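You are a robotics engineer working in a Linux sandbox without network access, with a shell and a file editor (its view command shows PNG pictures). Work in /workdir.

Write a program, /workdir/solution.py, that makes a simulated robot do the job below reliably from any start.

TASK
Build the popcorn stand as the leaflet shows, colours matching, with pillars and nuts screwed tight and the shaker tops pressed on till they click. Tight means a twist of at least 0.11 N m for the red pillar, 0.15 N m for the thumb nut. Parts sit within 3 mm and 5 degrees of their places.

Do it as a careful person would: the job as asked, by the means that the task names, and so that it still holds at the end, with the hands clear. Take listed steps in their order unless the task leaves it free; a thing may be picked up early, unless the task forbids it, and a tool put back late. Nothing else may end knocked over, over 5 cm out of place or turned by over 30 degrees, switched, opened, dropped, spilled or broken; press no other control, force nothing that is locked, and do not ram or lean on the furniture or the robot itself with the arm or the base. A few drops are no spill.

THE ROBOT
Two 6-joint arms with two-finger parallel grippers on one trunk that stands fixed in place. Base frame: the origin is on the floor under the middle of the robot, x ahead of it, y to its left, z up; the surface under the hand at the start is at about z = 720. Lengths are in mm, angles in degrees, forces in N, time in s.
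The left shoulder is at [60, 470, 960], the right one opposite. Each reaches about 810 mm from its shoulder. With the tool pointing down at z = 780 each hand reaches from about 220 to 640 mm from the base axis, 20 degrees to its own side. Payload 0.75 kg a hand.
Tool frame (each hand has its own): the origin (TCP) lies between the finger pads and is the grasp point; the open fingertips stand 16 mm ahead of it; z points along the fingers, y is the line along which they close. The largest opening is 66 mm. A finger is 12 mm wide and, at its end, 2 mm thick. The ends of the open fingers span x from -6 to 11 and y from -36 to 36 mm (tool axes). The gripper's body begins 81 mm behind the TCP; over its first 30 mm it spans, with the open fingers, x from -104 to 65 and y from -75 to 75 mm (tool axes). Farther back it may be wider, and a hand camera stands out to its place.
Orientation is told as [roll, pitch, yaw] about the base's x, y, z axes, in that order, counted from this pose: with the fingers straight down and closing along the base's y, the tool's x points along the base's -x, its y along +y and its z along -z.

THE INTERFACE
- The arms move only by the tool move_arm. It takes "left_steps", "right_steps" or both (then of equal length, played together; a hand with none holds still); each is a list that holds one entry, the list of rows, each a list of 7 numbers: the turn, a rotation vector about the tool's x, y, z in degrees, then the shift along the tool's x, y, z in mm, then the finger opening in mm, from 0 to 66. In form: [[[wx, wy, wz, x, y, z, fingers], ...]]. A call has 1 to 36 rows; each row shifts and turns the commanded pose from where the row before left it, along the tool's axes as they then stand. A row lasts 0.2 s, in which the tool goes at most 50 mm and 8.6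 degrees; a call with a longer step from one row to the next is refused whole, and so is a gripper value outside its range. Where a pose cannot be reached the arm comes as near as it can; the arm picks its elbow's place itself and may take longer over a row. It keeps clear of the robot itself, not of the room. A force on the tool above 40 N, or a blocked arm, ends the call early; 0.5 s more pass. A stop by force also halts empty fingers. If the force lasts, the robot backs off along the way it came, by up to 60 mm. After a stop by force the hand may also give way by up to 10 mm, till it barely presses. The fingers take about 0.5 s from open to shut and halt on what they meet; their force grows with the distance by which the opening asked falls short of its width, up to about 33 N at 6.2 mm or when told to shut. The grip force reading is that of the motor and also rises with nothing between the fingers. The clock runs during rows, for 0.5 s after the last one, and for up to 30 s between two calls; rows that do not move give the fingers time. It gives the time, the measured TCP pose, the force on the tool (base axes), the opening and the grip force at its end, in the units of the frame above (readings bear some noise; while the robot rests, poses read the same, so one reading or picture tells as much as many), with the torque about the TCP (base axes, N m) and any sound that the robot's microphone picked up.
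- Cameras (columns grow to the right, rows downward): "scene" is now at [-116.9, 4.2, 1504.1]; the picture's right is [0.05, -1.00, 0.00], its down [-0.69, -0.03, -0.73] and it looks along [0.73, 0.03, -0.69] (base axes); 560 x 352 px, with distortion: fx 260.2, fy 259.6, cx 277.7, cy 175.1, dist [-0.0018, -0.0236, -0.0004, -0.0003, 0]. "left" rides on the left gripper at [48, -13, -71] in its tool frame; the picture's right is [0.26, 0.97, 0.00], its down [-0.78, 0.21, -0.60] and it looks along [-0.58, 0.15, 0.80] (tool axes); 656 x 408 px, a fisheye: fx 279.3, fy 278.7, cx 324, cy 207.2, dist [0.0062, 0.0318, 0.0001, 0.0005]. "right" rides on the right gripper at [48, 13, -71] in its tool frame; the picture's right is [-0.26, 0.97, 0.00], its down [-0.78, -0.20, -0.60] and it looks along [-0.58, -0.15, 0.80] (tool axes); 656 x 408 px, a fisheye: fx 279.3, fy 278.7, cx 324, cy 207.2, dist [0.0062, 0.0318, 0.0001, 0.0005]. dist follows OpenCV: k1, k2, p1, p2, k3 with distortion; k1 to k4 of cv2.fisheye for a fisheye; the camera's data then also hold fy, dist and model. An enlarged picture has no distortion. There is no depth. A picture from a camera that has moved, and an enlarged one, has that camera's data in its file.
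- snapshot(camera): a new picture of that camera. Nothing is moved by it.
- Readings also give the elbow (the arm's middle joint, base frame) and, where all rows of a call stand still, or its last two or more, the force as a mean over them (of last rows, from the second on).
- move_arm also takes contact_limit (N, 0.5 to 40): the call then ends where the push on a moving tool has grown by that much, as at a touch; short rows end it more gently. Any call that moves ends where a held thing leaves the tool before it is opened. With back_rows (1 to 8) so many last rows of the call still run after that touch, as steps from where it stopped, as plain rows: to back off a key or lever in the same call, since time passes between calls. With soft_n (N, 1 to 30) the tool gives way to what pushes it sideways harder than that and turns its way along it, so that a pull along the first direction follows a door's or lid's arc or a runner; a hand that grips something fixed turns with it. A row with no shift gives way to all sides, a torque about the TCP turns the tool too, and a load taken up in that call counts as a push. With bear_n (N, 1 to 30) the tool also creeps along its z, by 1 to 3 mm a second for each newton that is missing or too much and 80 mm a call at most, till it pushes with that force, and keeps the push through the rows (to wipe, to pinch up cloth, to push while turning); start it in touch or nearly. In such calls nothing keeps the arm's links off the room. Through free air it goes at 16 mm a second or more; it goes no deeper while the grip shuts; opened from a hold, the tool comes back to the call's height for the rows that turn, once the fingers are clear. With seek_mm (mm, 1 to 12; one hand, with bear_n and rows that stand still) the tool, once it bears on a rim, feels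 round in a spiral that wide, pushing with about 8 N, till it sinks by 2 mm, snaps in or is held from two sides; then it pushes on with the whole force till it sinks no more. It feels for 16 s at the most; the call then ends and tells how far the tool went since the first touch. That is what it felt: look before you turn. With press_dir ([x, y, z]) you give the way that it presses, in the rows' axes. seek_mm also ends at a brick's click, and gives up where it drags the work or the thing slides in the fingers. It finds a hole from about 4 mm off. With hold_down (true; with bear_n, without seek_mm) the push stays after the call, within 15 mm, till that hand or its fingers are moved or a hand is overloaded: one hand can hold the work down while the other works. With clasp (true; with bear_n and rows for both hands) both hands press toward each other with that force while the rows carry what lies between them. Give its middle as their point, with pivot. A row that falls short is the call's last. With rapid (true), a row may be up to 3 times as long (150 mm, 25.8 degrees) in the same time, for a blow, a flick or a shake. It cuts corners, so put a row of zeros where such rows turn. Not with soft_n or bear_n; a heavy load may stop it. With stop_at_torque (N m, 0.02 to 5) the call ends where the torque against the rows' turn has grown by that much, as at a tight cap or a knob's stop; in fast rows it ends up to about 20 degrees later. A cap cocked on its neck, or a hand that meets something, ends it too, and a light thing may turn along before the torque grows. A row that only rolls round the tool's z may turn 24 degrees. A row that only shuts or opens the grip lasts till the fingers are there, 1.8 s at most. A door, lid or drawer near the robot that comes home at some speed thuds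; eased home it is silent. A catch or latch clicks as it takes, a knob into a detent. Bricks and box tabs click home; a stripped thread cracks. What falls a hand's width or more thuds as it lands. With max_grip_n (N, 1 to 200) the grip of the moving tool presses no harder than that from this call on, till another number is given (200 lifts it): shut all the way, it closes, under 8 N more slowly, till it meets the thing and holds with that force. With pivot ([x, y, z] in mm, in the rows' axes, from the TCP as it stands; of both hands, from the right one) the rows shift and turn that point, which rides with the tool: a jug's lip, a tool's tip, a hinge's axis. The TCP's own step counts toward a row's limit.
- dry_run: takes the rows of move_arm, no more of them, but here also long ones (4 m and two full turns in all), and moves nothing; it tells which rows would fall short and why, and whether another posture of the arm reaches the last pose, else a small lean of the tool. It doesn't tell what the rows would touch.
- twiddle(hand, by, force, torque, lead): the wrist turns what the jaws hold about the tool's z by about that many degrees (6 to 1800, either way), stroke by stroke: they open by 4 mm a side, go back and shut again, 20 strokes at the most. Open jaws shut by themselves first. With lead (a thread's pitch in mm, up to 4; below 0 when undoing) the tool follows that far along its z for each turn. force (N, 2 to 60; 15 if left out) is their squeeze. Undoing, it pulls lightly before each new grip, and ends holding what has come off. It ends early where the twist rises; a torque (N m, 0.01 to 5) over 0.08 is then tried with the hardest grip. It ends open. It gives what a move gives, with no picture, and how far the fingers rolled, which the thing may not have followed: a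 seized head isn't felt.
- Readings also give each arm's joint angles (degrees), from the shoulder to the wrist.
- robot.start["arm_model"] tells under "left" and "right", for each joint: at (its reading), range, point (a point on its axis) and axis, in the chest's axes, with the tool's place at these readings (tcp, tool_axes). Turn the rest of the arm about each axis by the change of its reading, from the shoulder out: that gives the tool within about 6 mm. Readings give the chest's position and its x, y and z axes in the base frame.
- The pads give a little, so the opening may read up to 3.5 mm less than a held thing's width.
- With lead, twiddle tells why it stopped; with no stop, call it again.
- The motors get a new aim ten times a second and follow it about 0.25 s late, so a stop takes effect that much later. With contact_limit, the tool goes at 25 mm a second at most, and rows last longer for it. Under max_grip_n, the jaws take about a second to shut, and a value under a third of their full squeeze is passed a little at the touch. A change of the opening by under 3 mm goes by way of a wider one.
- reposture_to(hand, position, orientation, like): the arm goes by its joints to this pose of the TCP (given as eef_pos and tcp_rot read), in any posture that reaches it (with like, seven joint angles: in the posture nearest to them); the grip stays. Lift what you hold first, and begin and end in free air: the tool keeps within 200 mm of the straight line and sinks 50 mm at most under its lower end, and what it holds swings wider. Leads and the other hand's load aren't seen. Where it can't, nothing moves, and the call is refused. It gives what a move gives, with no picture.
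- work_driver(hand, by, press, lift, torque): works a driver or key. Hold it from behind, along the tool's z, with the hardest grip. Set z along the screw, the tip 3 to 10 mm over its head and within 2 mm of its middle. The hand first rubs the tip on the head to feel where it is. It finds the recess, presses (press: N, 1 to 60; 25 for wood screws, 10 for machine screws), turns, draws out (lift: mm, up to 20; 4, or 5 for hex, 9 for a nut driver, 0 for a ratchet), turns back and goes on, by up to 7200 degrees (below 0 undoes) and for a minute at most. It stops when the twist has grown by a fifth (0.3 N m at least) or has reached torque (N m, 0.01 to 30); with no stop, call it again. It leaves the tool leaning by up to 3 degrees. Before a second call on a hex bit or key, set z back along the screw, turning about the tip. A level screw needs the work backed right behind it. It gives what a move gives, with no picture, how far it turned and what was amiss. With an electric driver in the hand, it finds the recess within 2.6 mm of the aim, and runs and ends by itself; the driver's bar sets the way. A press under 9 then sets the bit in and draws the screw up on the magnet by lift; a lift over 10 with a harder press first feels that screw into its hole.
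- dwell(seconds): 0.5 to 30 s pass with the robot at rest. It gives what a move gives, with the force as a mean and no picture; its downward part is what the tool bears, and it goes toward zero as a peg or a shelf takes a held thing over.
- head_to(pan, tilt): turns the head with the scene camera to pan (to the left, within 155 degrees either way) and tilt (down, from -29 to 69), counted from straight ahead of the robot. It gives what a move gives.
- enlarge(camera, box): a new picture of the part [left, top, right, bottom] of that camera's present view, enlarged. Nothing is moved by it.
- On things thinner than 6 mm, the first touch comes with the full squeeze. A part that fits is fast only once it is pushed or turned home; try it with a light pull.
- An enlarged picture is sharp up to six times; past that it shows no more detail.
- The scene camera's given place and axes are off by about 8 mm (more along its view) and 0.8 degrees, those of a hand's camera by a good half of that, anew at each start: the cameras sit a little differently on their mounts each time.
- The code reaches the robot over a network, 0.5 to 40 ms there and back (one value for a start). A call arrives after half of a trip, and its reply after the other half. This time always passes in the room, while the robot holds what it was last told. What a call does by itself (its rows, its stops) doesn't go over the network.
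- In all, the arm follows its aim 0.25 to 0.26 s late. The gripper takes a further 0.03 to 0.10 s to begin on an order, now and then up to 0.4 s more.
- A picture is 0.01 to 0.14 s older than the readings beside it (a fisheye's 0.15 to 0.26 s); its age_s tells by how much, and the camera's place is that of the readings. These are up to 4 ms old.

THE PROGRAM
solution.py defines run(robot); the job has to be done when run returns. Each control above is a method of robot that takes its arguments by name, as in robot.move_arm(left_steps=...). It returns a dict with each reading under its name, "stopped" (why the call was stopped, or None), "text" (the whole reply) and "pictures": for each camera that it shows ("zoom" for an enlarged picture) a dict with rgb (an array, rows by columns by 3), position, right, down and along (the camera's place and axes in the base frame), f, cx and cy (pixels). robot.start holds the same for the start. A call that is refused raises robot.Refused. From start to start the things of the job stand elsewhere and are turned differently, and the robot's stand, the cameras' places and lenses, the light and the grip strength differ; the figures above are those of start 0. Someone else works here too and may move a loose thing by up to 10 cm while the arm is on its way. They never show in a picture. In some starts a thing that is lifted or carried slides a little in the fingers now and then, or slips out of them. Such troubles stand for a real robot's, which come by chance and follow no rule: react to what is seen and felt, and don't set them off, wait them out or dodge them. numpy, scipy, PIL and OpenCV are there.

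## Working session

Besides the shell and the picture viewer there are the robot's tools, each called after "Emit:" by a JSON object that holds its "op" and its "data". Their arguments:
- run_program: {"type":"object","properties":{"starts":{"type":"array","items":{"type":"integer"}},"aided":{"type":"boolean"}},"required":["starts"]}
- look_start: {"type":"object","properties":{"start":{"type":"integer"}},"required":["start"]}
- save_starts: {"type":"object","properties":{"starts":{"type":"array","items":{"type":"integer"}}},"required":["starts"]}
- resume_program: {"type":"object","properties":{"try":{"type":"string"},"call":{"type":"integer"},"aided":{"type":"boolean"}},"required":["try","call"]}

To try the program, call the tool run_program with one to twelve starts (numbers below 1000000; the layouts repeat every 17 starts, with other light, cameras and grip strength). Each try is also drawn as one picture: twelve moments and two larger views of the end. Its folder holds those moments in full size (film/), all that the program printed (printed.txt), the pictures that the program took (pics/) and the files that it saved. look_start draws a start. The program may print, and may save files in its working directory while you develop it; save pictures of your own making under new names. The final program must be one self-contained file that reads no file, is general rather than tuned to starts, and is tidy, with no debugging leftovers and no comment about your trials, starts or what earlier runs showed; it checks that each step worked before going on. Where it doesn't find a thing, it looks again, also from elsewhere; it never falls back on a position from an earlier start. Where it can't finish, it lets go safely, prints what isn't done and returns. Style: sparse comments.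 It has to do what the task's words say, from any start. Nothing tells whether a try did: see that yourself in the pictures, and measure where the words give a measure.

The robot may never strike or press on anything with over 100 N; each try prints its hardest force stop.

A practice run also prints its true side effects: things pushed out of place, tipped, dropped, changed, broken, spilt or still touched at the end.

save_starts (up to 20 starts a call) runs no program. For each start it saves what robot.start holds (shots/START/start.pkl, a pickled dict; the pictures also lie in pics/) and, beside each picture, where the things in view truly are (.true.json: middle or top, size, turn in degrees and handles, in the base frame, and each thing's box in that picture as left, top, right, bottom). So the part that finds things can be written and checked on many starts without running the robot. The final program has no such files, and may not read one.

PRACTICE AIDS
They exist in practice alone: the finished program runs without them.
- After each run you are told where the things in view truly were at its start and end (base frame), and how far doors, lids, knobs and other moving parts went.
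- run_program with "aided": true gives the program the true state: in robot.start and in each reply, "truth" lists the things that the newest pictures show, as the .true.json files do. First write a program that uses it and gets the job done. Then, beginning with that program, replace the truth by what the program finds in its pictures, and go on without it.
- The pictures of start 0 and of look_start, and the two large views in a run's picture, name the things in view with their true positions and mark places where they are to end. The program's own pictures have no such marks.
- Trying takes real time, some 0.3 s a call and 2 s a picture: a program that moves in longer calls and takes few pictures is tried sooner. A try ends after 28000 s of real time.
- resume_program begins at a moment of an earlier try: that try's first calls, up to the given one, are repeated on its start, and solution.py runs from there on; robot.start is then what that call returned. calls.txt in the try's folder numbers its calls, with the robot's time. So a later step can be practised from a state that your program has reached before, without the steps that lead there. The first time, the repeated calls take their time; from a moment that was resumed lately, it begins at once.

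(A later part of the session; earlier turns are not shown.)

Emit:
{"op": "run_program", "data": {"starts": [1122,1123,1124,1125,1126,1127,1128,1129,1130,1131], "aided": false}}

```text
start 1122: the program ran to its end; ended at 1629 s after 1349 calls; force stops 0; side effects: none; picture: runs/056_start1122/film.png
truly, at the start (base frame, mm): popcorn stand base middle [538.0, 49.0, 736.0], turned 1.0 degrees; tub rack middle [558.0, 295.0, 749.0], turned -90.0 degrees; popcorn sign middle [658.0, 295.0, 775.0], turned -90.0 degrees; blue striped popcorn tub middle [726.0, -474.0, 744.0], turned -147.0 degrees; salt shaker middle [416.0, -237.0, 762.0], turned -173.0 degrees; yellow striped popcorn tub middle [655.0, -281.0, 772.0], turned 4.0 degrees; cheese shaker middle [477.0, -412.0, 762.0], turned 116.0 degrees; red striped popcorn tub middle [557.0, -227.0, 772.0], turned 54.0 degrees; chilli shaker middle [466.0, -326.0, 762.0], turned 165.0 degrees; red pillar middle [351.0, 369.0, 751.0], turned -157.0 degrees; thumb nut middle [369.0, -39.0, 730.0], turned 14.0 degrees; red pillar middle [383.0, 186.0, 751.0], turned -100.0 degrees; thumb nut middle [393.0, 311.0, 730.0], turned 114.0 degrees; blue shaker top middle [358.0, -339.0, 728.0], turned -114.0 degrees; yellow shaker top middle [311.0, -141.0, 728.0], turned -127.0 degrees; red shaker top middle [526.0, -303.0, 737.0], turned -15.0 degrees
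truly, at the end (base frame, mm): popcorn stand base middle [317.0, -20.0, 736.0], turned -96.0 degrees; tub rack middle [347.0, -24.0, 788.0], turned -96.0 degrees; popcorn sign middle [380.0, -28.0, 820.0], turned -96.0 degrees; blue striped popcorn tub middle [346.0, 44.0, 783.0], turned -69.0 degrees; salt shaker middle [272.0, 50.0, 765.0], turned -98.0 degrees; yellow striped popcorn tub middle [339.0, -22.0, 783.0], turned 48.0 degrees; cheese shaker middle [265.0, -15.0, 765.0], turned -10.0 degrees; red striped popcorn tub middle [332.0, -87.0, 783.0], turned 77.0 degrees; chilli shaker middle [257.0, -80.0, 765.0], turned -162.0 degrees; thumb nut middle [326.0, -141.0, 802.0], turned 178.0 degrees; red pillar middle [326.0, -141.0, 771.0], turned 54.0 degrees; thumb nut middle [352.0, 96.0, 802.0], turned 134.0 degrees; blue shaker top middle [272.0, 50.0, 796.0], turned -70.0 degrees; yellow shaker top middle [265.0, -15.0, 796.0], turned -121.0 degrees; red shaker top middle [257.0, -80.0, 796.0], turned 29.0 degrees

start 1123: the program ran to its end; ended at 862 s after 597 calls; force stops 0; side effects: none; picture: runs/056_start1123/film.png
truly, at the start (base frame, mm): popcorn stand base middle [439.0, -8.0, 736.0], turned -145.0 degrees; tub rack middle [558.0, 295.0, 749.0], turned -90.0 degrees; popcorn sign middle [658.0, 295.0, 775.0], turned -90.0 degrees; blue striped popcorn tub middle [673.0, -264.0, 772.0], turned 14.0 degrees; salt shaker middle [796.0, -381.0, 753.0], turned -94.0 degrees; yellow striped popcorn tub middle [592.0, -271.0, 772.0], turned 1.0 degrees; cheese shaker middle [500.0, -421.0, 762.0], turned -88.0 degrees; red striped popcorn tub middle [462.0, -323.0, 772.0], turned 178.0 degrees; chilli shaker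 middle [504.0, -195.0, 762.0], turned -59.0 degrees; red pillar middle [360.0, 204.0, 732.0], turned 104.0 degrees; thumb nut middle [461.0, 394.0, 739.0], turned 133.0 degrees; red pillar middle [357.0, 408.0, 751.0], turned -155.0 degrees; thumb nut middle [424.0, 455.0, 730.0], turned 57.0 degrees; blue shaker top middle [630.0, -475.0, 728.0], turned 58.0 degrees; yellow shaker top middle [330.0, -317.0, 728.0], turned 119.0 degrees; red shaker top middle [398.0, -227.0, 734.0], turned -81.0 degrees
truly, at the end (base frame, mm): popcorn stand base middle [319.0, -28.0, 736.0], turned -90.0 degrees; tub rack middle [558.0, 295.0, 749.0], turned -90.0 degrees; popcorn sign middle [658.0, 295.0, 775.0], turned -90.0 degrees; blue striped popcorn tub middle [673.0, -264.0, 772.0], turned 14.0 degrees; salt shaker middle [796.0, -381.0, 753.0], turned -94.0 degrees; yellow striped popcorn tub middle [592.0, -271.0, 772.0], turned 1.0 degrees; cheese shaker middle [500.0, -421.0, 762.0], turned -88.0 degrees; red striped popcorn tub middle [462.0, -323.0, 772.0], turned 178.0 degrees; chilli shaker middle [504.0, -195.0, 762.0], turned -59.0 degrees; red pillar middle [186.0, -221.0, 733.0], turned -39.0 degrees; thumb nut middle [461.0, 394.0, 739.0], turned 133.0 degrees; red pillar middle [340.0, 91.0, 771.0], turned -93.0 degrees; thumb nut middle [424.0, 455.0, 730.0], turned 57.0 degrees; blue shaker top middle [630.0, -475.0, 728.0], turned 58.0 degrees; yellow shaker top middle [330.0, -317.0, 728.0], turned 119.0 degrees; red shaker top middle [372.0, -423.0, 728.0], turned -131.0 degrees
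Stopped because the right pillar cannot be reached. Not mounted: right pillar, rack, left nut, right nut, sign, blue tub, yellow tub, red tub, blue shaker, yellow shaker, red shaker, blue top, yellow top, red top.

start 1124: the program ran to its end; ended at 1866 s after 1594 calls; force stops 0; side effects: none; picture: runs/056_start1124/film.png
truly, at the start (base frame, mm): popcorn stand base middle [531.0, 7.0, 736.0], turned -91.0 degrees; tub rack middle [558.0, 295.0, 749.0], turned -90.0 degrees; popcorn sign middle [658.0, 295.0, 775.0], turned -90.0 degrees; blue striped popcorn tub middle [723.0, -287.0, 763.0], turned -23.0 degrees; salt shaker middle [669.0, -422.0, 762.0], turned -82.0 degrees; yellow striped popcorn tub middle [615.0, -294.0, 772.0], turned -12.0 degrees; cheese shaker middle [564.0, -494.0, 753.0], turned 172.0 degrees; red striped popcorn tub middle [304.0, -331.0, 763.0], turned -135.0 degrees; chilli shaker middle [314.0, -58.0, 753.0], turned 57.0 degrees; red pillar middle [387.0, 314.0, 751.0], turned 28.0 degrees; thumb nut middle [436.0, 291.0, 739.0], turned -100.0 degrees; red pillar middle [376.0, 182.0, 751.0], turned -166.0 degrees; thumb nut middle [479.0, 481.0, 730.0], turned -145.0 degrees; blue shaker top middle [399.0, 33.0, 728.0], turned 160.0 degrees; yellow shaker top middle [556.0, -191.0, 737.0], turned -133.0 degrees; red shaker top middle [313.0, -194.0, 728.0], turned -95.0 degrees
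truly, at the end (base frame, mm): popcorn stand base middle [321.0, -38.0, 736.0], turned -89.0 degrees; tub rack middle [351.0, -38.0, 788.0], turned -90.0 degrees; popcorn sign middle [385.0, -38.0, 820.0], turned -89.0 degrees; blue striped popcorn tub middle [343.0, 27.0, 783.0], turned 158.0 degrees; salt shaker middle [268.0, 27.0, 765.0], turned -123.0 degrees; yellow striped popcorn tub middle [344.0, -39.0, 783.0], turned 30.0 degrees; cheese shaker middle [269.0, -38.0, 765.0], turned -67.0 degrees; red striped popcorn tub middle [345.0, -105.0, 783.0], turned 97.0 degrees; chilli shaker middle [270.0, -104.0, 765.0], turned 38.0 degrees; thumb nut middle [345.0, -157.0, 802.0], turned -165.0 degrees; red pillar middle [345.0, -157.0, 771.0], turned 175.0 degrees; thumb nut middle [342.0, 81.0, 802.0], turned -111.0 degrees; blue shaker top middle [268.0, 27.0, 796.0], turned -180.0 degrees; yellow shaker top middle [269.0, -38.0, 796.0], turned -42.0 degrees; red shaker top middle [270.0, -104.0, 796.0], turned -54.0 degrees

start 1125: the program ran to its end; ended at 1718 s after 1438 calls; force stops 0; side effects: none; picture: runs/056_start1125/film.png
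truly, at the start (base frame, mm): popcorn stand base middle [509.0, -5.0, 736.0], turned -97.0 degrees; tub rack middle [558.0, 295.0, 749.0], turned -90.0 degrees; popcorn sign middle [658.0, 295.0, 775.0], turned -90.0 degrees; blue striped popcorn tub middle [463.0, -295.0, 772.0], turned -126.0 degrees; salt shaker middle [770.0, -264.0, 753.0], turned -21.0 degrees; yellow striped popcorn tub middle [597.0, -220.0, 772.0], turned 23.0 degrees; cheese shaker middle [613.0, -344.0, 762.0], turned 126.0 degrees; red striped popcorn tub middle [732.0, -504.0, 763.0], turned -148.0 degrees; chilli shaker middle [649.0, -84.0, 753.0], turned 103.0 degrees; red pillar middle [517.0, 463.0, 733.0], turned 178.0 degrees; thumb nut middle [368.0, 416.0, 730.0], turned -97.0 degrees; red pillar middle [371.0, 166.0, 751.0], turned 53.0 degrees; blue shaker top middle [420.0, -211.0, 737.0], turned -177.0 degrees; yellow shaker top middle [332.0, -95.0, 728.0], turned -14.0 degrees; red shaker top middle [420.0, -433.0, 734.0], turned -44.0 degrees; green parts board middle [550.0, -305.0, 724.0], turned -90.0 degrees
truly, at the end (base frame, mm): popcorn stand base middle [321.0, -29.0, 736.0], turned -96.0 degrees; tub rack middle [351.0, -31.0, 788.0], turned -96.0 degrees; popcorn sign middle [385.0, -34.0, 820.0], turned -95.0 degrees; blue striped popcorn tub middle [351.0, 36.0, 783.0], turned -93.0 degrees; salt shaker middle [275.0, 43.0, 765.0], turned 126.0 degrees; yellow striped popcorn tub middle [343.0, -29.0, 783.0], turned 28.0 degrees; cheese shaker middle [269.0, -23.0, 765.0], turned -170.0 degrees; red striped popcorn tub middle [337.0, -94.0, 783.0], turned 166.0 degrees; chilli shaker middle [263.0, -89.0, 765.0], turned -82.0 degrees; red pillar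 middle [355.0, 87.0, 771.0], turned 112.0 degrees; thumb nut middle [355.0, 87.0, 802.0], turned -109.0 degrees; red pillar middle [332.0, -150.0, 771.0], turned -23.0 degrees; thumb nut middle [332.0, -150.0, 802.0], turned -100.0 degrees; blue shaker top middle [275.0, 43.0, 796.0], turned -171.0 degrees; yellow shaker top middle [269.0, -23.0, 796.0], turned -41.0 degrees; red shaker top middle [263.0, -89.0, 796.0], turned 57.0 degrees

start 1126: the program ran to its end; ended at 1847 s after 1520 calls; force stops 0; side effects: none; picture: runs/056_start1126/film.png
truly, at the start (base frame, mm): popcorn stand base middle [530.0, -5.0, 736.0], turned -90.0 degrees; tub rack middle [558.0, 295.0, 749.0], turned -90.0 degrees; popcorn sign middle [658.0, 295.0, 775.0], turned -90.0 degrees; blue striped popcorn tub middle [599.0, -489.0, 744.0], turned 5.0 degrees; salt shaker middle [651.0, -59.0, 753.0], turned 98.0 degrees; yellow striped popcorn tub middle [654.0, -537.0, 763.0], turned 109.0 degrees; cheese shaker middle [375.0, -392.0, 753.0], turned 54.0 degrees; red striped popcorn tub middle [360.0, -480.0, 763.0], turned -18.0 degrees; chilli shaker middle [363.0, -220.0, 753.0], turned -107.0 degrees; red pillar middle [382.0, 330.0, 751.0], turned 141.0 degrees; red pillar middle [726.0, 245.0, 751.0], turned -146.0 degrees; thumb nut middle [415.0, -41.0, 730.0], turned -147.0 degrees; blue shaker top middle [306.0, 28.0, 728.0], turned 61.0 degrees; yellow shaker top middle [654.0, -355.0, 737.0], turned 49.0 degrees; red shaker top middle [495.0, -265.0, 737.0], turned -41.0 degrees; green parts board middle [550.0, -305.0, 724.0], turned -90.0 degrees
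truly, at the end (base frame, mm): popcorn stand base middle [299.0, -27.0, 736.0], turned -87.0 degrees; tub rack middle [329.0, -26.0, 788.0], turned -87.0 degrees; popcorn sign middle [364.0, -25.0, 820.0], turned -87.0 degrees; blue striped popcorn tub middle [319.0, 39.0, 783.0], turned 70.0 degrees; salt shaker middle [243.0, 37.0, 765.0], turned -140.0 degrees; yellow striped popcorn tub middle [322.0, -26.0, 783.0], turned 178.0 degrees; cheese shaker middle [246.0, -29.0, 765.0], turned -94.0 degrees; red striped popcorn tub middle [325.0, -91.0, 783.0], turned -127.0 degrees; chilli shaker middle [249.0, -94.0, 765.0], turned -83.0 degrees; thumb nut middle [326.0, -145.0, 802.0], turned 80.0 degrees; red pillar middle [326.0, -145.0, 771.0], turned -65.0 degrees; thumb nut middle [315.0, 93.0, 802.0], turned -11.0 degrees; blue shaker top middle [243.0, 37.0, 796.0], turned 74.0 degrees; yellow shaker top middle [246.0, -29.0, 796.0], turned 91.0 degrees; red shaker top middle [249.0, -94.0, 796.0], turned 1.0 degrees

start 1127: the program ran to its end; ended at 1792 s after 1477 calls; force stops 0; side effects: none; picture: runs/056_start1127/film.png
truly, at the start (base frame, mm): popcorn stand base middle [331.0, -117.0, 736.0], turned -4.0 degrees; tub rack middle [558.0, 195.0, 749.0], turned -90.0 degrees; popcorn sign middle [658.0, 195.0, 775.0], turned -90.0 degrees; blue striped popcorn tub middle [757.0, -377.0, 763.0], turned -59.0 degrees; salt shaker middle [538.0, -602.0, 739.0], turned 6.0 degrees; yellow striped popcorn tub middle [521.0, -462.0, 772.0], turned -170.0 degrees; cheese shaker middle [736.0, -461.0, 753.0], turned -102.0 degrees; red striped popcorn tub middle [614.0, -138.0, 763.0], turned 31.0 degrees; chilli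 shaker middle [435.0, -299.0, 762.0], turned -20.0 degrees; red pillar middle [390.0, 124.0, 751.0], turned 155.0 degrees; thumb nut middle [608.0, 33.0, 730.0], turned 5.0 degrees; red pillar middle [436.0, 30.0, 751.0], turned 176.0 degrees; thumb nut middle [363.0, 273.0, 730.0], turned -119.0 degrees; blue shaker top middle [420.0, -569.0, 728.0], turned 36.0 degrees; yellow shaker top middle [731.0, -530.0, 728.0], turned 122.0 degrees; red shaker top middle [294.0, -439.0, 728.0], turned 137.0 degrees
truly, at the end (base frame, mm): popcorn stand base middle [304.0, -13.0, 736.0], turned -92.0 degrees; tub rack middle [334.0, -15.0, 788.0], turned -92.0 degrees; popcorn sign middle [368.0, -17.0, 820.0], turned -92.0 degrees; blue striped popcorn tub middle [329.0, 50.0, 783.0], turned -8.0 degrees; salt shaker middle [255.0, 55.0, 765.0], turned 174.0 degrees; yellow striped popcorn tub middle [327.0, -15.0, 783.0], turned -114.0 degrees; cheese shaker middle [251.0, -12.0, 765.0], turned -125.0 degrees; red striped popcorn tub middle [323.0, -83.0, 783.0], turned 44.0 degrees; chilli shaker middle [249.0, -77.0, 765.0], turned 47.0 degrees; thumb nut middle [322.0, -133.0, 802.0], turned 121.0 degrees; red pillar middle [322.0, -133.0, 771.0], turned -28.0 degrees; thumb nut middle [331.0, 105.0, 802.0], turned -58.0 degrees; blue shaker top middle [255.0, 55.0, 796.0], turned 133.0 degrees; yellow shaker top middle [251.0, -12.0, 796.0], turned 128.0 degrees; red shaker top middle [249.0, -77.0, 796.0], turned 144.0 degrees

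start 1128: the program ran to its end; ended at 1064 s after 746 calls; force stops 0; side effects: none; picture: runs/056_start1128/film.png
truly, at the start (base frame, mm): popcorn stand base middle [450.0, 17.0, 736.0], turned 180.0 degrees; tub rack middle [558.0, 295.0, 749.0], turned -90.0 degrees; popcorn sign middle [658.0, 295.0, 775.0], turned -90.0 degrees; blue striped popcorn tub middle [639.0, -195.0, 772.0], turned -93.0 degrees; salt shaker middle [366.0, -127.0, 753.0], turned -133.0 degrees; yellow striped popcorn tub middle [299.0, -349.0, 763.0], turned 86.0 degrees; cheese shaker middle [646.0, -355.0, 762.0], turned 138.0 degrees; red striped popcorn tub middle [480.0, -420.0, 772.0], turned 82.0 degrees; chilli shaker middle [786.0, -308.0, 753.0], turned -41.0 degrees; red pillar middle [478.0, 176.0, 760.0], turned 173.0 degrees; thumb nut middle [417.0, 460.0, 730.0], turned 39.0 degrees; red pillar middle [640.0, 133.0, 751.0], turned -56.0 degrees; blue shaker top middle [651.0, -500.0, 728.0], turned 71.0 degrees; yellow shaker top middle [650.0, -77.0, 728.0], turned -167.0 degrees; red shaker top middle [344.0, -244.0, 728.0], turned -142.0 degrees; grey parts board middle [550.0, 295.0, 733.0], turned -90.0 degrees
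truly, at the end (base frame, mm): popcorn stand base middle [315.0, -32.0, 736.0], turned -92.0 degrees; tub rack middle [345.0, -33.0, 788.0], turned -93.0 degrees; popcorn sign middle [322.0, 282.0, 722.0], turned -120.0 degrees; blue striped popcorn tub middle [639.0, -195.0, 772.0], turned -93.0 degrees; salt shaker middle [447.0, -301.0, 762.0], turned -153.0 degrees; yellow striped popcorn tub middle [299.0, -349.0, 763.0], turned 86.0 degrees; cheese shaker middle [646.0, -355.0, 762.0], turned 138.0 degrees; red striped popcorn tub middle [480.0, -420.0, 772.0], turned 82.0 degrees; chilli shaker middle [786.0, -308.0, 753.0], turned -41.0 degrees; red pillar middle [343.0, 86.0, 771.0], turned -100.0 degrees; thumb nut middle [343.0, 86.0, 802.0], turned 82.0 degrees; red pillar middle [332.0, -152.0, 771.0], turned 51.0 degrees; thumb nut middle [750.0, 251.0, 730.0], turned 132.0 degrees; blue shaker top middle [651.0, -500.0, 728.0], turned 71.0 degrees; yellow shaker top middle [650.0, -77.0, 728.0], turned -167.0 degrees; red shaker top middle [344.0, -244.0, 728.0], turned -142.0 degrees
Stopped because the right nut cannot be reached. Not mounted: right nut, sign, blue tub, yellow tub, red tub, blue shaker, yellow shaker, red shaker, blue top, yellow top, red top.

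start 1129: the program ran to its end; ended at 1686 s after 1396 calls; force stops 0; side effects: none; picture: runs/056_start1129/film.png
truly, at the start (base frame, mm): popcorn stand base middle [537.0, 1.0, 736.0], turned -81.0 degrees; tub rack middle [558.0, 295.0, 749.0], turned -90.0 degrees; popcorn sign middle [658.0, 295.0, 775.0], turned -90.0 degrees; blue striped popcorn tub middle [786.0, -392.0, 763.0], turned 174.0 degrees; salt shaker middle [564.0, -495.0, 739.0], turned -178.0 degrees; yellow striped popcorn tub middle [611.0, -344.0, 772.0], turned -150.0 degrees; cheese shaker middle [420.0, -526.0, 753.0], turned -94.0 degrees; red striped popcorn tub middle [448.0, -248.0, 772.0], turned -129.0 degrees; chilli shaker middle [581.0, -187.0, 762.0], turned -128.0 degrees; red pillar middle [439.0, 468.0, 751.0], turned -133.0 degrees; thumb nut middle [376.0, 90.0, 730.0], turned 2.0 degrees; red pillar middle [478.0, 350.0, 760.0], turned -96.0 degrees; thumb nut middle [391.0, 402.0, 730.0], turned -136.0 degrees; blue shaker top middle [347.0, -428.0, 728.0], turned -11.0 degrees; yellow shaker top middle [349.0, -214.0, 728.0], turned 94.0 degrees; red shaker top middle [323.0, -362.0, 728.0], turned 173.0 degrees
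truly, at the end (base frame, mm): popcorn stand base middle [321.0, 3.0, 736.0], turned -90.0 degrees; tub rack middle [351.0, 3.0, 788.0], turned -90.0 degrees; popcorn sign middle [386.0, 3.0, 820.0], turned -89.0 degrees; blue striped popcorn tub middle [344.0, 70.0, 783.0], turned -21.0 degrees; salt shaker middle [268.0, 70.0, 765.0], turned -7.0 degrees; yellow striped popcorn tub middle [342.0, 3.0, 783.0], turned -118.0 degrees; cheese shaker middle [269.0, 4.0, 765.0], turned 17.0 degrees; red striped popcorn tub middle [345.0, -63.0, 783.0], turned -33.0 degrees; chilli shaker middle [270.0, -62.0, 765.0], turned -89.0 degrees; thumb nut middle [344.0, -115.0, 802.0], turned -68.0 degrees; red pillar middle [344.0, -115.0, 771.0], turned 144.0 degrees; thumb nut middle [343.0, 123.0, 802.0], turned -120.0 degrees; blue shaker top middle [268.0, 70.0, 796.0], turned 49.0 degrees; yellow shaker top middle [269.0, 4.0, 796.0], turned 163.0 degrees; red shaker top middle [270.0, -62.0, 796.0], turned -99.0 degrees

start 1130: the program ran to its end; ended at 1598 s after 1368 calls; force stops 0; side effects: none; picture: runs/056_start1130/film.png
truly, at the start (base frame, mm): popcorn stand base middle [538.0, 1.0, 736.0], turned -90.0 degrees; tub rack middle [589.0, 304.0, 749.0], turned -92.0 degrees; popcorn sign middle [690.0, 301.0, 775.0], turned -92.0 degrees; blue striped popcorn tub middle [332.0, -351.0, 763.0], turned -106.0 degrees; salt shaker middle [671.0, -478.0, 753.0], turned -131.0 degrees; yellow striped popcorn tub middle [595.0, -339.0, 772.0], turned 16.0 degrees; cheese shaker middle [483.0, -231.0, 762.0], turned 42.0 degrees; red striped popcorn tub middle [446.0, -419.0, 772.0], turned -105.0 degrees; chilli shaker middle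 [327.0, 39.0, 753.0], turned 22.0 degrees; red pillar middle [456.0, 421.0, 760.0], turned -119.0 degrees; thumb nut middle [376.0, 249.0, 730.0], turned 2.0 degrees; red pillar middle [363.0, 379.0, 751.0], turned -36.0 degrees; thumb nut middle [371.0, -59.0, 730.0], turned -167.0 degrees; blue shaker top middle [675.0, -395.0, 737.0], turned -40.0 degrees; yellow shaker top middle [598.0, -203.0, 737.0], turned 37.0 degrees; red shaker top middle [297.0, -98.0, 728.0], turned -35.0 degrees
truly, at the end (base frame, mm): popcorn stand base middle [304.0, -16.0, 736.0], turned -93.0 degrees; tub rack middle [333.0, -18.0, 788.0], turned -93.0 degrees; popcorn sign middle [367.0, -21.0, 820.0], turned -93.0 degrees; blue striped popcorn tub middle [329.0, 47.0, 783.0], turned -31.0 degrees; salt shaker middle [254.0, 53.0, 765.0], turned -104.0 degrees; yellow striped popcorn tub middle [325.0, -18.0, 783.0], turned 57.0 degrees; cheese shaker middle [251.0, -12.0, 765.0], turned 68.0 degrees; red striped popcorn tub middle [321.0, -84.0, 783.0], turned -47.0 degrees; chilli shaker middle [247.0, -78.0, 765.0], turned 20.0 degrees; thumb nut middle [332.0, 102.0, 802.0], turned 64.0 degrees; red pillar middle [319.0, -136.0, 771.0], turned -150.0 degrees; thumb nut middle [319.0, -136.0, 802.0], turned -21.0 degrees; blue shaker top middle [254.0, 53.0, 796.0], turned 7.0 degrees; yellow shaker top middle [251.0, -12.0, 796.0], turned 73.0 degrees; red shaker top middle [247.0, -78.0, 796.0], turned 11.0 degrees

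start 1131: the program ran to its end; ended at 1675 s after 1451 calls; force stops 0; side effects: none; picture: runs/056_start1131/film.png
truly, at the start (base frame, mm): popcorn stand base middle [443.0, 8.0, 736.0], turned -175.0 degrees; tub rack middle [558.0, 295.0, 749.0], turned -90.0 degrees; popcorn sign middle [658.0, 295.0, 775.0], turned -90.0 degrees; blue striped popcorn tub middle [496.0, -393.0, 772.0], turned -20.0 degrees; salt shaker middle [557.0, -501.0, 753.0], turned 16.0 degrees; yellow striped popcorn tub middle [624.0, -186.0, 772.0], turned 30.0 degrees; cheese shaker middle [365.0, -141.0, 753.0], turned 165.0 degrees; red striped popcorn tub middle [781.0, -267.0, 763.0], turned 177.0 degrees; chilli shaker middle [632.0, 44.0, 753.0], turned 61.0 degrees; red pillar middle [365.0, 265.0, 732.0], turned -93.0 degrees; thumb nut middle [377.0, 170.0, 730.0], turned -95.0 degrees; red pillar middle [430.0, 422.0, 760.0], turned 58.0 degrees; thumb nut middle [450.0, 237.0, 739.0], turned -27.0 degrees; blue shaker top middle [453.0, -147.0, 728.0], turned -169.0 degrees; yellow shaker top middle [471.0, -207.0, 737.0], turned 93.0 degrees; red shaker top middle [403.0, -300.0, 735.0], turned 116.0 degrees
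truly, at the end (base frame, mm): popcorn stand base middle [306.0, -31.0, 736.0], turned -89.0 degrees; tub rack middle [335.0, -31.0, 788.0], turned -89.0 degrees; popcorn sign middle [369.0, -30.0, 820.0], turned -90.0 degrees; blue striped popcorn tub middle [328.0, 34.0, 783.0], turned 29.0 degrees; salt shaker middle [253.0, 35.0, 765.0], turned 177.0 degrees; yellow striped popcorn tub middle [328.0, -31.0, 783.0], turned 62.0 degrees; cheese shaker middle [253.0, -31.0, 765.0], turned -44.0 degrees; red striped popcorn tub middle [327.0, -96.0, 783.0], turned 106.0 degrees; chilli shaker middle [253.0, -97.0, 765.0], turned 32.0 degrees; red pillar middle [329.0, -150.0, 771.0], turned 167.0 degrees; thumb nut middle [329.0, -150.0, 802.0], turned -3.0 degrees; thumb nut middle [327.0, 88.0, 802.0], turned 2.0 degrees; blue shaker top middle [253.0, 35.0, 796.0], turned -149.0 degrees; yellow shaker top middle [253.0, -31.0, 796.0], turned 124.0 degrees; red shaker top middle [253.0, -97.0, 796.0], turned 109.0 degrees
```

View /workdir/runs/056_start1123/film.png

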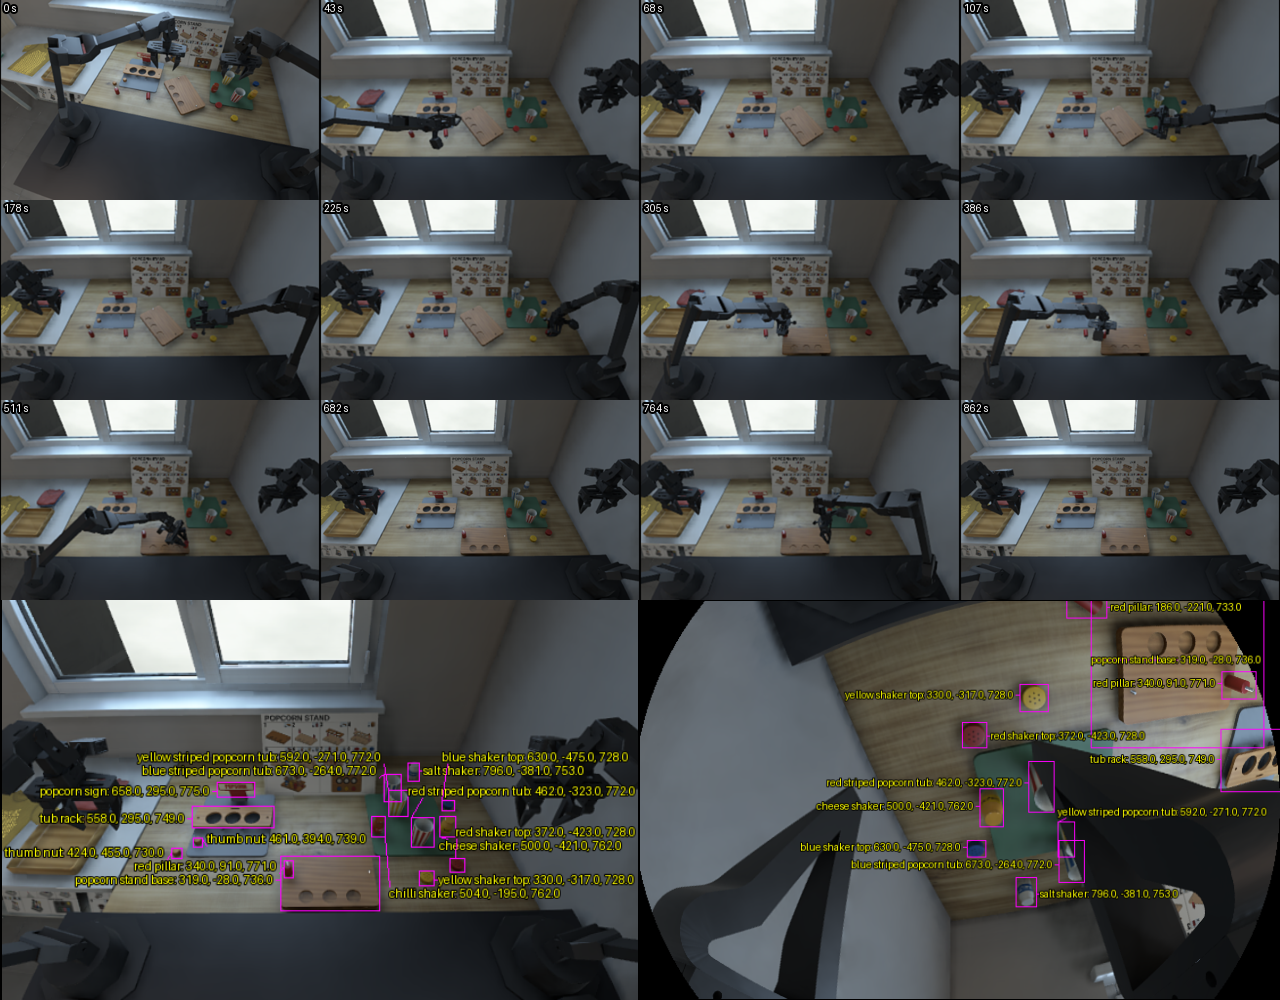

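View /workdir/runs/056_start1128/film.png

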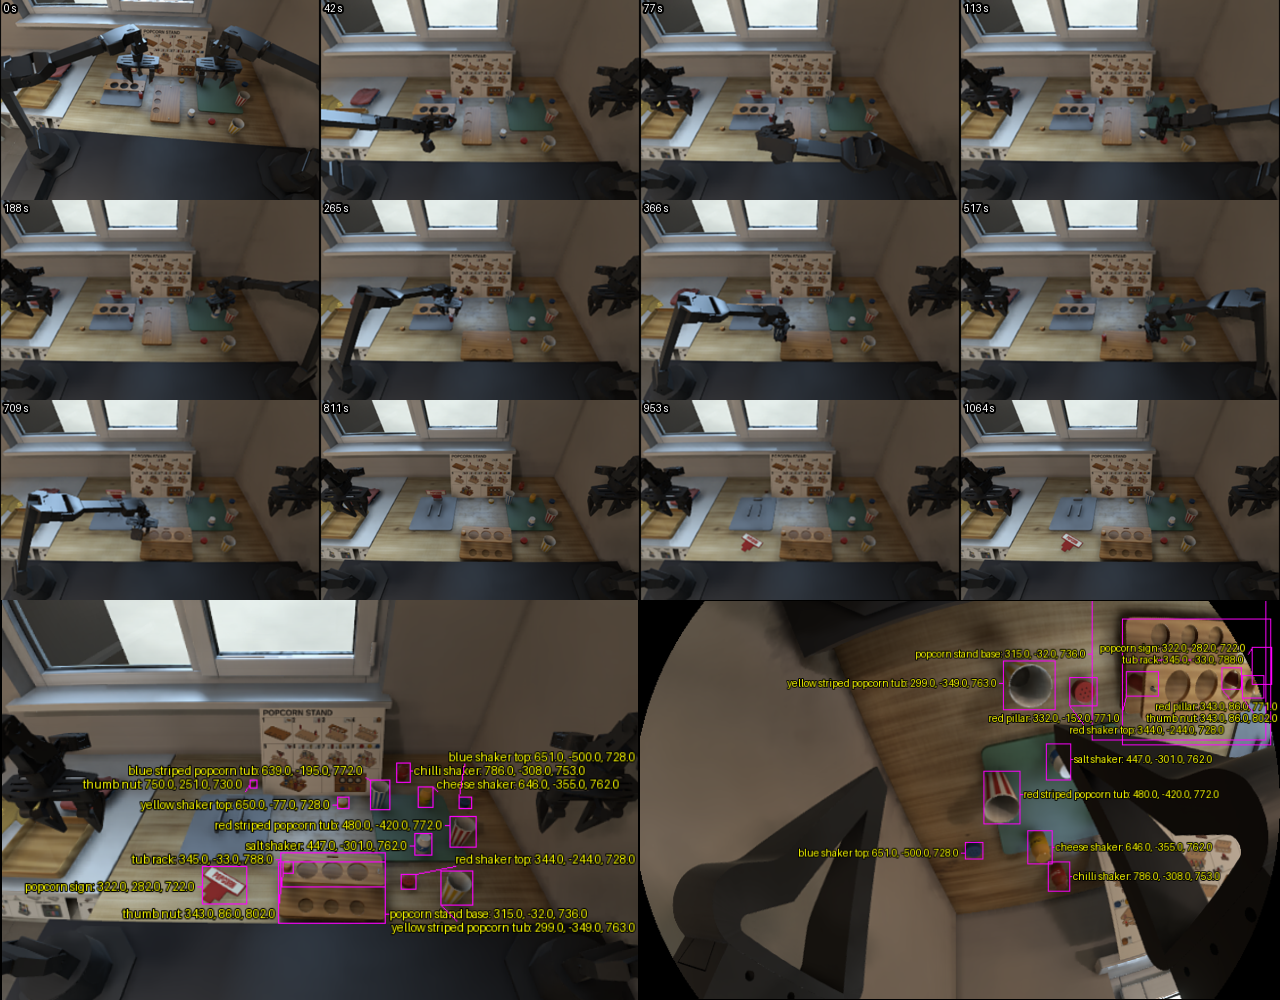

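```bash
cd /workdir && cp solution.py final_056.py && cp -r src src_bak_056 && wc -l src/* && cat src/f_*.py
```

```text
   360 src/a_arm.py
   281 src/b_shapes.py
    63 src/base0.py
   484 src/c_vision.py
   298 src/d_plan.py
    89 src/dbg.py
   385 src/e_handle.py
   411 src/f_build.py
   117 src/lab.py
    61 src/lab2.py
  2549 total


# ---------------------------------------------------------------- building

ATTEMPTS, PATIENCE = 10, 3600
STIFF = 0.09
WORK_ZONE = Block(-160, -130, 0, 160, 100, 100)


class Builder(Handler):
    """Carries out the leaflet's steps."""

    def __init__(self, robot):
        super().__init__(robot)
        self.takers = {name: getattr(self, seat.side) for name, seat in SEATS.items()}
        self.fast, self.unproven = set(), {}
        self.cleared, self.pressed = Counter(), Counter()
        self.pans, self.nudge = cycle((0, -6, 6)), 0.0

    def get_bearings(self):
        """Finds the large things, and calibrates the arms and cameras on the base."""
        self.things, self.pan, self.scene_error = Known(), next(self.pans), np.zeros(6)
        top = self.survey()
        base, score = find_plate(top, Thing('base', BASE, TABLE * Z), range(0, 360, 4),
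                                 (290, -260), (660, 200))
        log('   found base', base.p, heading(base.R[:, 0]), score)
        if score < SEEN:
            raise Setback('the base is nowhere to be seen')
        self.note(base, *find_fixtures(top))
        shots = []
        for arm in self.arms:
            for q in self.varied_views(arm, base.middle, 9):
                self.go(arm, q, 60)
                view = self.look(arm)
                shots.append((arm, arm.raw, view))
        base, error, scores = calibrate(self.arms, shots, top, base)
        log_calibration(self, shots, top, base, scores)
        if np.median(scores.reshape(2, -1), axis=1).min() < 0.55:
            for arm in self.arms:
                arm.correct(np.zeros(18))
            raise Setback('the cameras could not be calibrated')
        self.scene_error = error
        self.note(base, *find_fixtures(top))
        self.sure.add('base')

    def take_stock(self):
        """Finds the loose parts, and gives each stud the pillar and the nut nearer to it."""
        self.catch_up()
        for kind in ('pillar', 'nut'):
            pair = [self.things.pop(name) for name in list(self.things) if name.endswith(kind)]
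            for side, thing in zip(STUDS, sorted(pair, key=lambda thing: -thing.p[1])):
                thing.name = f'{side} {kind}'
                self.note(thing)

    def place_base(self, slack=1.0):
        """Slides the base to where both arms reach it, clearing its way first."""
        self.astray -= self.begun
        while self.astray:
            self.locate(self.astray.pop())
        for _ in range(30):
            self.locate('base')
            path = self.base_path()
            zone = Thing('zone', WORK_ZONE, path[-1].p, path[-1].R)
            there = (norm(path[0].p - path[-1].p) < 12 * slack
                     and between(path[0].R[:, 0], path[-1].R[:, 0]) < 3 * slack)
            self.keep_out = [zone] if there else [zone, *path[:2:-2]]
            blockers = [thing for thing in self.loose(self.due if there else None)
                        if self.cleared[thing.name] < 3
                        and min(pose.distance(thing.cloud).min() for pose in self.keep_out) < 16]
            if blockers:
                name = min(blockers, key=lambda thing: thing.middle[0]).name
                self.cleared[name] += 1
                self.shift(name, self.takers[name])
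            elif there:
                return
            elif all(map(self.parked, self.arms)):
                self.drag(path)
            else:
                self.catch_up()
        raise Setback('the base does not come to its place')

    def drag(self, path):
        """Slides the base along as much of the path as one grip allows."""
        way, count = self.way_to_drag(path)
        log('  drag', way.arm.side, count, 'of', len(path))
        arm = way.arm
        self.grip(way)
        q = np.array([arm.inverse(*tool_pose(arm.held, pose.p, pose.R)) for pose in path[1:count]])
        going, ahead = arm.follow(q, free=False), 0
        for _ in range(2):
            ahead = ahead + np.clip(0.7 * (q[-1] - arm.q), -4, 4)
            going = going and arm.follow([q[-1] + ahead], free=False)
        self.release(arm)

    def sight(self, view, name):
        """A part's seat as it shows in a picture."""
        base, score = self.refit([view], self.things['base'], (3, 3, 1, 0.3, 0.3, 1), 250,
                                 pivot=self.seat(name).p)
        if score < 0.3:
            self.sure.discard('base')
            raise Setback('the stand is no longer where it was')
        self.note(base)
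        level, guide = self.things['base'], self.things[SEATS[name].guide]
        seat = self.seat(name).within(guide.p, guide.R)
        guide = guide.within(level.p, level.R).moved(base.p, base.R)
        found, score = self.refit([view], guide, (1, 1, 0.5, 0.2, 0.2, 0.3), 0,
                                  pivot=guide.place(seat.p))
        guide = found if score > 0.55 else guide
        return seat.moved(guide.p, guide.R)

    def aim(self, arm, name):
        """The pose of the tool in which the part that it holds is on its seat."""
        view = self.look(arm)
        self.check_hold(arm, view)
        if isinstance(arm.held.shape, Round) and arm.held.tilt < 166:
            raise Setback(f'the {name} has swung round in the fingers')
        seat, R = self.sight(view, name), arm.R @ arm.held.R
        turn = seat.R if isinstance(seat.shape, Plate) else swing(R[:, 2], seat.R[:, 2]) @ R
        return tool_pose(arm.held, seat.p, turn)

    def insert(self, arm, name):
        """Brings the held part over its seat and tries until it goes on or in."""
        shape, (_, _, _, entry, rest) = arm.held.shape, SEATS[name]
        way = self.way_to_mount(arm, arm.grasp._replace(held=arm.held), self.seat(name))
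        if not way:
            raise Setback(f'the {name} cannot be mounted as it is held')
        p, R = tool_pose(arm.held, way.thing.p, way.thing.R)
        self.go(arm, arm.inverse(p + (entry + 22) * Z, R))
        self.begun.add(name)
        arm.heard = ''
        p, R = self.aim(arm, name)
        # The sign, seen nearly edge on, seems farther back in the hand than it is.
        bias, scatter = (0.9 * Y, vec(0.2, -0.75, 0)) if shape is SIGN else (0, vec(0.4, 0.4, 0))
        drop = entry if shape is RACK else min(entry - rest, 10)
        for attempt in range(20):
            arm.slide(p + (entry + 4) * Z, R, 6)
            p, R = self.aim(arm, name)
            spiral = rz(137.5 * attempt)[:, 1] * np.sqrt(attempt) * (attempt % 3 > 0)
            p = p + self.things['base'].R @ (bias + scatter * spiral)
            log('  insert', name, attempt, p)
            arm.settle(p + (entry + 2) * Z, R, 1.2 if shape is TUB else 0.5, arm.held.p, 1,
                       0.2 if shape is RACK else 1)
            left = arm.lower(p + (entry - drop - 2) * Z, R, push=9 if shape is TOP else 4) - 2
            if left < min(drop / 2, 4):
                return
        raise Setback(f'the {name} does not go into its place')

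    def push_home(self, arm, name):
        shape, left = arm.held.shape, (arm.held.moved(arm.p, arm.R).p - self.seat(name).p)[2]
        arm.lower(arm.p - (left + 4) * Z, arm.R, 2.5 if shape is SIGN else 4, 4)
        if shape is TOP:
            arm.press(16)
            self.pressed[name] += 1
            if self.pressed[name] > 3 and not arm.clicked():
                self.unproven[name] = 'no click was heard'
            self.work_free(arm)
        if shape is not TOP or arm.clicked() or name in self.unproven:
            self.fast.add(name)
        self.release(arm, snug(arm.grasp).opening)

    def work_free(self, arm):
        """Opens and nearly shuts the fingers until the top does not cling to either."""
        top = arm.held.moved(arm.p, arm.R)
        for _ in range(5):
            arm.let_go(snug(arm.grasp).opening)
            found, score = self.refit([self.look(arm)], top, (1.5, 3, 1.5, 2, 2, 0), frame=arm.R)
            if score > 0.5 and abs((found.middle - arm.p) @ arm.R[:, 1]) < 3.7:
                return
            arm.fingers(2 * TOP.radius + 1)

    def straighten(self, arm):
        """Nudges the sign, which has play in its slot, upright between nearly shut fingers."""
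        seat = self.seat('sign')
        self.nudge -= np.sign(seat.local(self.things['sign'].middle)[2])
        way = self.way_back(arm, seat, 5)
        p, R = tool_pose(way.grasp.held, seat.p, seat.R)
        self.note(seat)
        arm.opening = OPEN
        self.go(arm, arm.inverse(p + 45 * Z, R))
        arm.slide(p + 3 * Z, R)
        seat = self.sight(self.look(arm), 'sign')
        arm.fingers(20)
        arm.settle(*tool_pose(way.grasp.held, seat.place(self.nudge * Z), seat.R), 0.5, 12 * Z)
        for opening in (14, 10, 6, 6, 12, OPEN):
            arm.fingers(opening)
        self.withdraw(arm)

    def stroke(self, arm):
        """Turns the part in the fingers as far as the wrist goes; tells whether it grew stiff."""
        turn = max(135 - arm.q[5], 10)
        if not arm.roll(turn, turn / 360, 14, stop_at_torque=STIFF) and 'torque' not in arm.stopped:
            raise Setback(arm.stopped)
        return bool(arm.stopped)

    def tighten(self, arm, shape):
        """Turns on in small steps, till well past the torque asked for; tells if that was felt."""
        start, twists, most = arm.p, [0, 0, 0], 0
        for _ in range(18 if shape is NUT else 9):
            if not arm.roll(5) or norm(arm.p - start) > 9:
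                break
            twists.append(arm.twist())
            most = max(most, np.mean(twists[-4:]) / TIGHT[shape])
            if most > 2.4:
                break
        log('  stroke', np.int32(vec(*twists[3:]) * 100), 'T', round(most, 1))
        return most > 1.45

    def regrip(self, arm, part, deeper=0.0):
        """Lets go, turns back, and shuts the fingers centred on the part; gives the part."""
        seat, base = self.seat(part.name), self.things['base']
        height = seat.p[2] + WAISTS[part.shape][0][0] + 10
        arm.let_go(snug(arm.grasp).opening)
        R = swing(arm.R[:, 2], -Z) @ arm.R @ rz(-135 - arm.q[5])
        arm.roll(-135 - arm.q[5], arm.p[2] - height)
        part = seat.at(vec(*arm.p[:2], max(part.p[2] - 0.75, seat.p[2])))
        view = self.look(arm)
        fits = [self.refit([view], part, (shift, shift, 1, 0.5, 0.5, 0), 200) for shift in (1, 3)]
        part, score = max(fits, key=lambda found: found[1])
        if score < 0.35:
            raise Setback(f'the {part.name} is not between the fingers')
        self.note(base.at(base.p + part.p - seat.p))
        arm.settle(vec(*part.p[:2], height - deeper), R, 0.8, height=0.6 if deeper else 1, turn=5)
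        arm.fingers(0)
        return part

    def screw(self, arm, name):
        """Turns the held part until it is stiff, then with a deeper grip until it proves tight."""
        part, tight, proofs = arm.held.moved(arm.p, arm.R), False, 0
        arm.held = None
        self.note(self.seat(name))
        self.sure.discard('base')
        for _ in range(20):
            if self.stroke(arm):
                part = self.regrip(arm, part, min(4.5 + proofs / 2, 5.5))
                tight, proofs = self.tighten(arm, part.shape), proofs + 1
            if tight or proofs == 6:
                break
            part = self.regrip(arm, part)
        else:
            raise Setback(f'the {name} does not grow tight')
        if not tight:
            self.unproven[name] = 'the fingers slipped before it proved tight'
        self.fast.add(name)
        arm.let_go(snug(arm.grasp).opening)
        self.withdraw(arm)

    def on_seat(self, view, name):
        """A part as it is seen on or near its seat, or None; its offset and its lean."""
        seat = self.sight(view, name)
        spread, pivot = (1.5, 1.5, 1.5, 0.7, 0.7, 0.5), None
        if seat.shape is RACK:
            spread = 1.5, 1.5, 1.5, 3, 3, 0.5
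        elif seat.shape is SIGN:
            spread, pivot = (0.3, 0.3, 0.5, 0.5, 3, 0.5), seat.p + 14 * Z
        found, score = self.refit([view], seat, spread, pivot=pivot)
        if score < 0.7:
            high = seat.at(seat.p + min(SEATS[name].entry, 14) / 2 * Z)
            other, better = self.refit([view], high, (2, 2, 4, 5, 5, 1))
            found, score = (other, better) if better > score + 0.1 else (found, score)
        score *= may_be(found, view) if seat.shape in (TOP, PILLAR, SIGN) else 1
        # A top is too low to show a lean.
        lean = between(found.R[:, 2], seat.R[:, 2]) * (seat.shape is not TOP)
        offset = found.middle - seat.middle
        log('  on seat', name, round(score, 2), offset, lean.round(1))
        return found if score > 0.45 else None, offset, lean

    def glances(self, arm, seat):
        """Yields a picture from where the hand is, if that will do, and then from other sides."""
        if seat.shape is SIGN:
            yield from self.look_at(arm, seat.middle, 3, 190, axis=seat.aspect)
            return
        if norm(arm.p - seat.middle) < 150:
            yield self.look(arm)
        yield from self.look_at(arm, seat.middle, 2, 190, 25)

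    def confirm(self, arm, name):
        """Makes sure that a part is in its place; tells whether it is also home and fast."""
        seat, seen = self.seat(name), None
        spare = 0 if name in self.fast else SEATS[name].rest + 2
        within = 6 if name in self.fast and seat.shape is TOP else 3.5
        self.note(seat)
        if name in self.fast and seat.shape in TIGHT:
            return True
        for view in self.glances(arm, seat):
            found, offset, lean = self.on_seat(view, name)
            off = max(norm(offset[:2]), abs(offset[2]) - spare)
            if found and off < within and lean < 3 + spare:
                return name in self.fast
            if found and isinstance(seat.shape, Plate) and offset[2] < 2.5 and lean < 9:
                self.note(found if seat.shape is SIGN else seat)
                return seat.shape is RACK
            seen = found or seen
        self.lose(rested(seat, TABLE))
        if seat.shape is TOP:
            self.confirm(arm, SEATS[name].guide)
        for names in (self.begun, self.fast, self.mounted):
            names.discard(name)
        self.note(*filter(None, [seen]))
        raise Setback(f'the {name} is not in its place')

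    def ways_to_mount(self, arm, seat, widest=OPEN):
        return filter(None, (self.way_to_mount(arm, grasp, seat)
                             for grasp in grasps(seat, True) if grasp.width < widest))

    def way_back(self, arm, seat, widest=OPEN):
        """A way to hold a part that is in its place."""
        for way in self.ways_to_mount(arm, seat, widest):
            return way
        raise Setback(f'the place of the {seat.name} cannot be reached')

    def mount(self, name):
        if SEATS[name].guide not in ('base', *self.mounted):
            self.mount(SEATS[name].guide)
        self.due, arm = name, self.takers[name]
        self.place_base(3.3)
        if not any(self.ways_to_mount(arm, self.seat(name))):
            self.place_base()
        seat = self.seat(name)
        if name not in self.begun or not self.confirm(arm, name):
            if name not in self.begun:
                self.fetch(name, seat)
                self.insert(arm, name)
            elif seat.shape is not SIGN or name not in self.fast:
                self.grip(self.way_back(arm, self.seat(name)))
            if arm.held:
                (self.screw if seat.shape in TIGHT else self.push_home)(arm, name)
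            else:
                self.straighten(arm)
            if not self.confirm(arm, name):
                raise Setback(f'the {name} is not home and fast')
        self.mounted.add(name)
        self.sure.add(name)

    def review(self):
        """Looks the stand over and takes back the parts that no longer seem to be in place."""
        doubtful = {name for name in self.mounted if self.things[name].shape not in (RACK, *TIGHT)}
        middle = self.locate('base').middle + 50 * Z
        for view in self.look_at(self.right, middle, 3, 240, 10, self.seat('sign').aspect):
            for name in sorted(doubtful):
                found, offset, lean = self.on_seat(view, name)
                placed = norm(offset) < 3.5 and lean < 3 if name == 'sign' else norm(offset) < 8
                if found and placed:
                    doubtful.remove(name)
            if not doubtful:
                break
        log('  doubtful', doubtful)
        self.mounted -= doubtful

    def recover(self):
        """Frees the hands after a setback, and doubts where things are."""
        self.sure, self.fresh = self.sure & self.mounted | self.fresh, set()
        for arm in self.arms:
            if arm.held and not self.still_holds(arm):
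                self.lose(rested(arm.held.moved(arm.p, arm.R), TABLE))
                self.astray.add(arm.held.name)
                arm.held = None
            if arm.held:
                self.begun.discard(arm.held.name)
                if arm.p[2] < TABLE + 200:
                    self.lift(arm)
                self.set_aside(arm, self.takers[arm.held.name])
            elif arm.opening < OPEN and not self.parked(arm):
                arm.let_go(max(arm.opening, arm.width + 12))
                self.withdraw(arm)
            arm.adrift = True

    def persist(self, step, *arguments):
        for attempt in range(ATTEMPTS):
            try:
                if attempt:
                    self.recover()
                log_step(self, step.__name__, *arguments)
                return step(*arguments)
            except (Setback, self.robot.Refused) as setback:
                log_setback(self, setback)
                late = max(arm.clock for arm in self.arms) > PATIENCE
                if attempt == ATTEMPTS - 1 or attempt > 1 and late:
                    raise

    def build(self):
        self.persist(self.get_bearings)
        self.persist(self.take_stock)
        self.persist(self.place_base)
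        self.mount_all()
        self.persist(self.review)
        self.mount_all()

    def retire(self):
        """Puts down whatever is held and takes both hands clear."""
        if any(arm.opening == 0 for arm in self.arms):
            self.recover()
        for arm in self.arms:
            self.park(arm)

    def mount_all(self):
        for name in SEATS:
            if name not in self.mounted:
                self.persist(self.mount, name)


def run(robot):
    builder = Builder(robot)
    try:
        builder.build()
    except (Setback, robot.Refused) as setback:
        missing = ', '.join(name for name in SEATS if name not in builder.mounted)
        print(f'Stopped because {setback}. Not mounted: {missing}.')
    for name, doubt in builder.unproven.items():
        print(f'The {name} is in its place, but {doubt}.')
    with suppress(Setback, robot.Refused):
        builder.persist(builder.retire)
```

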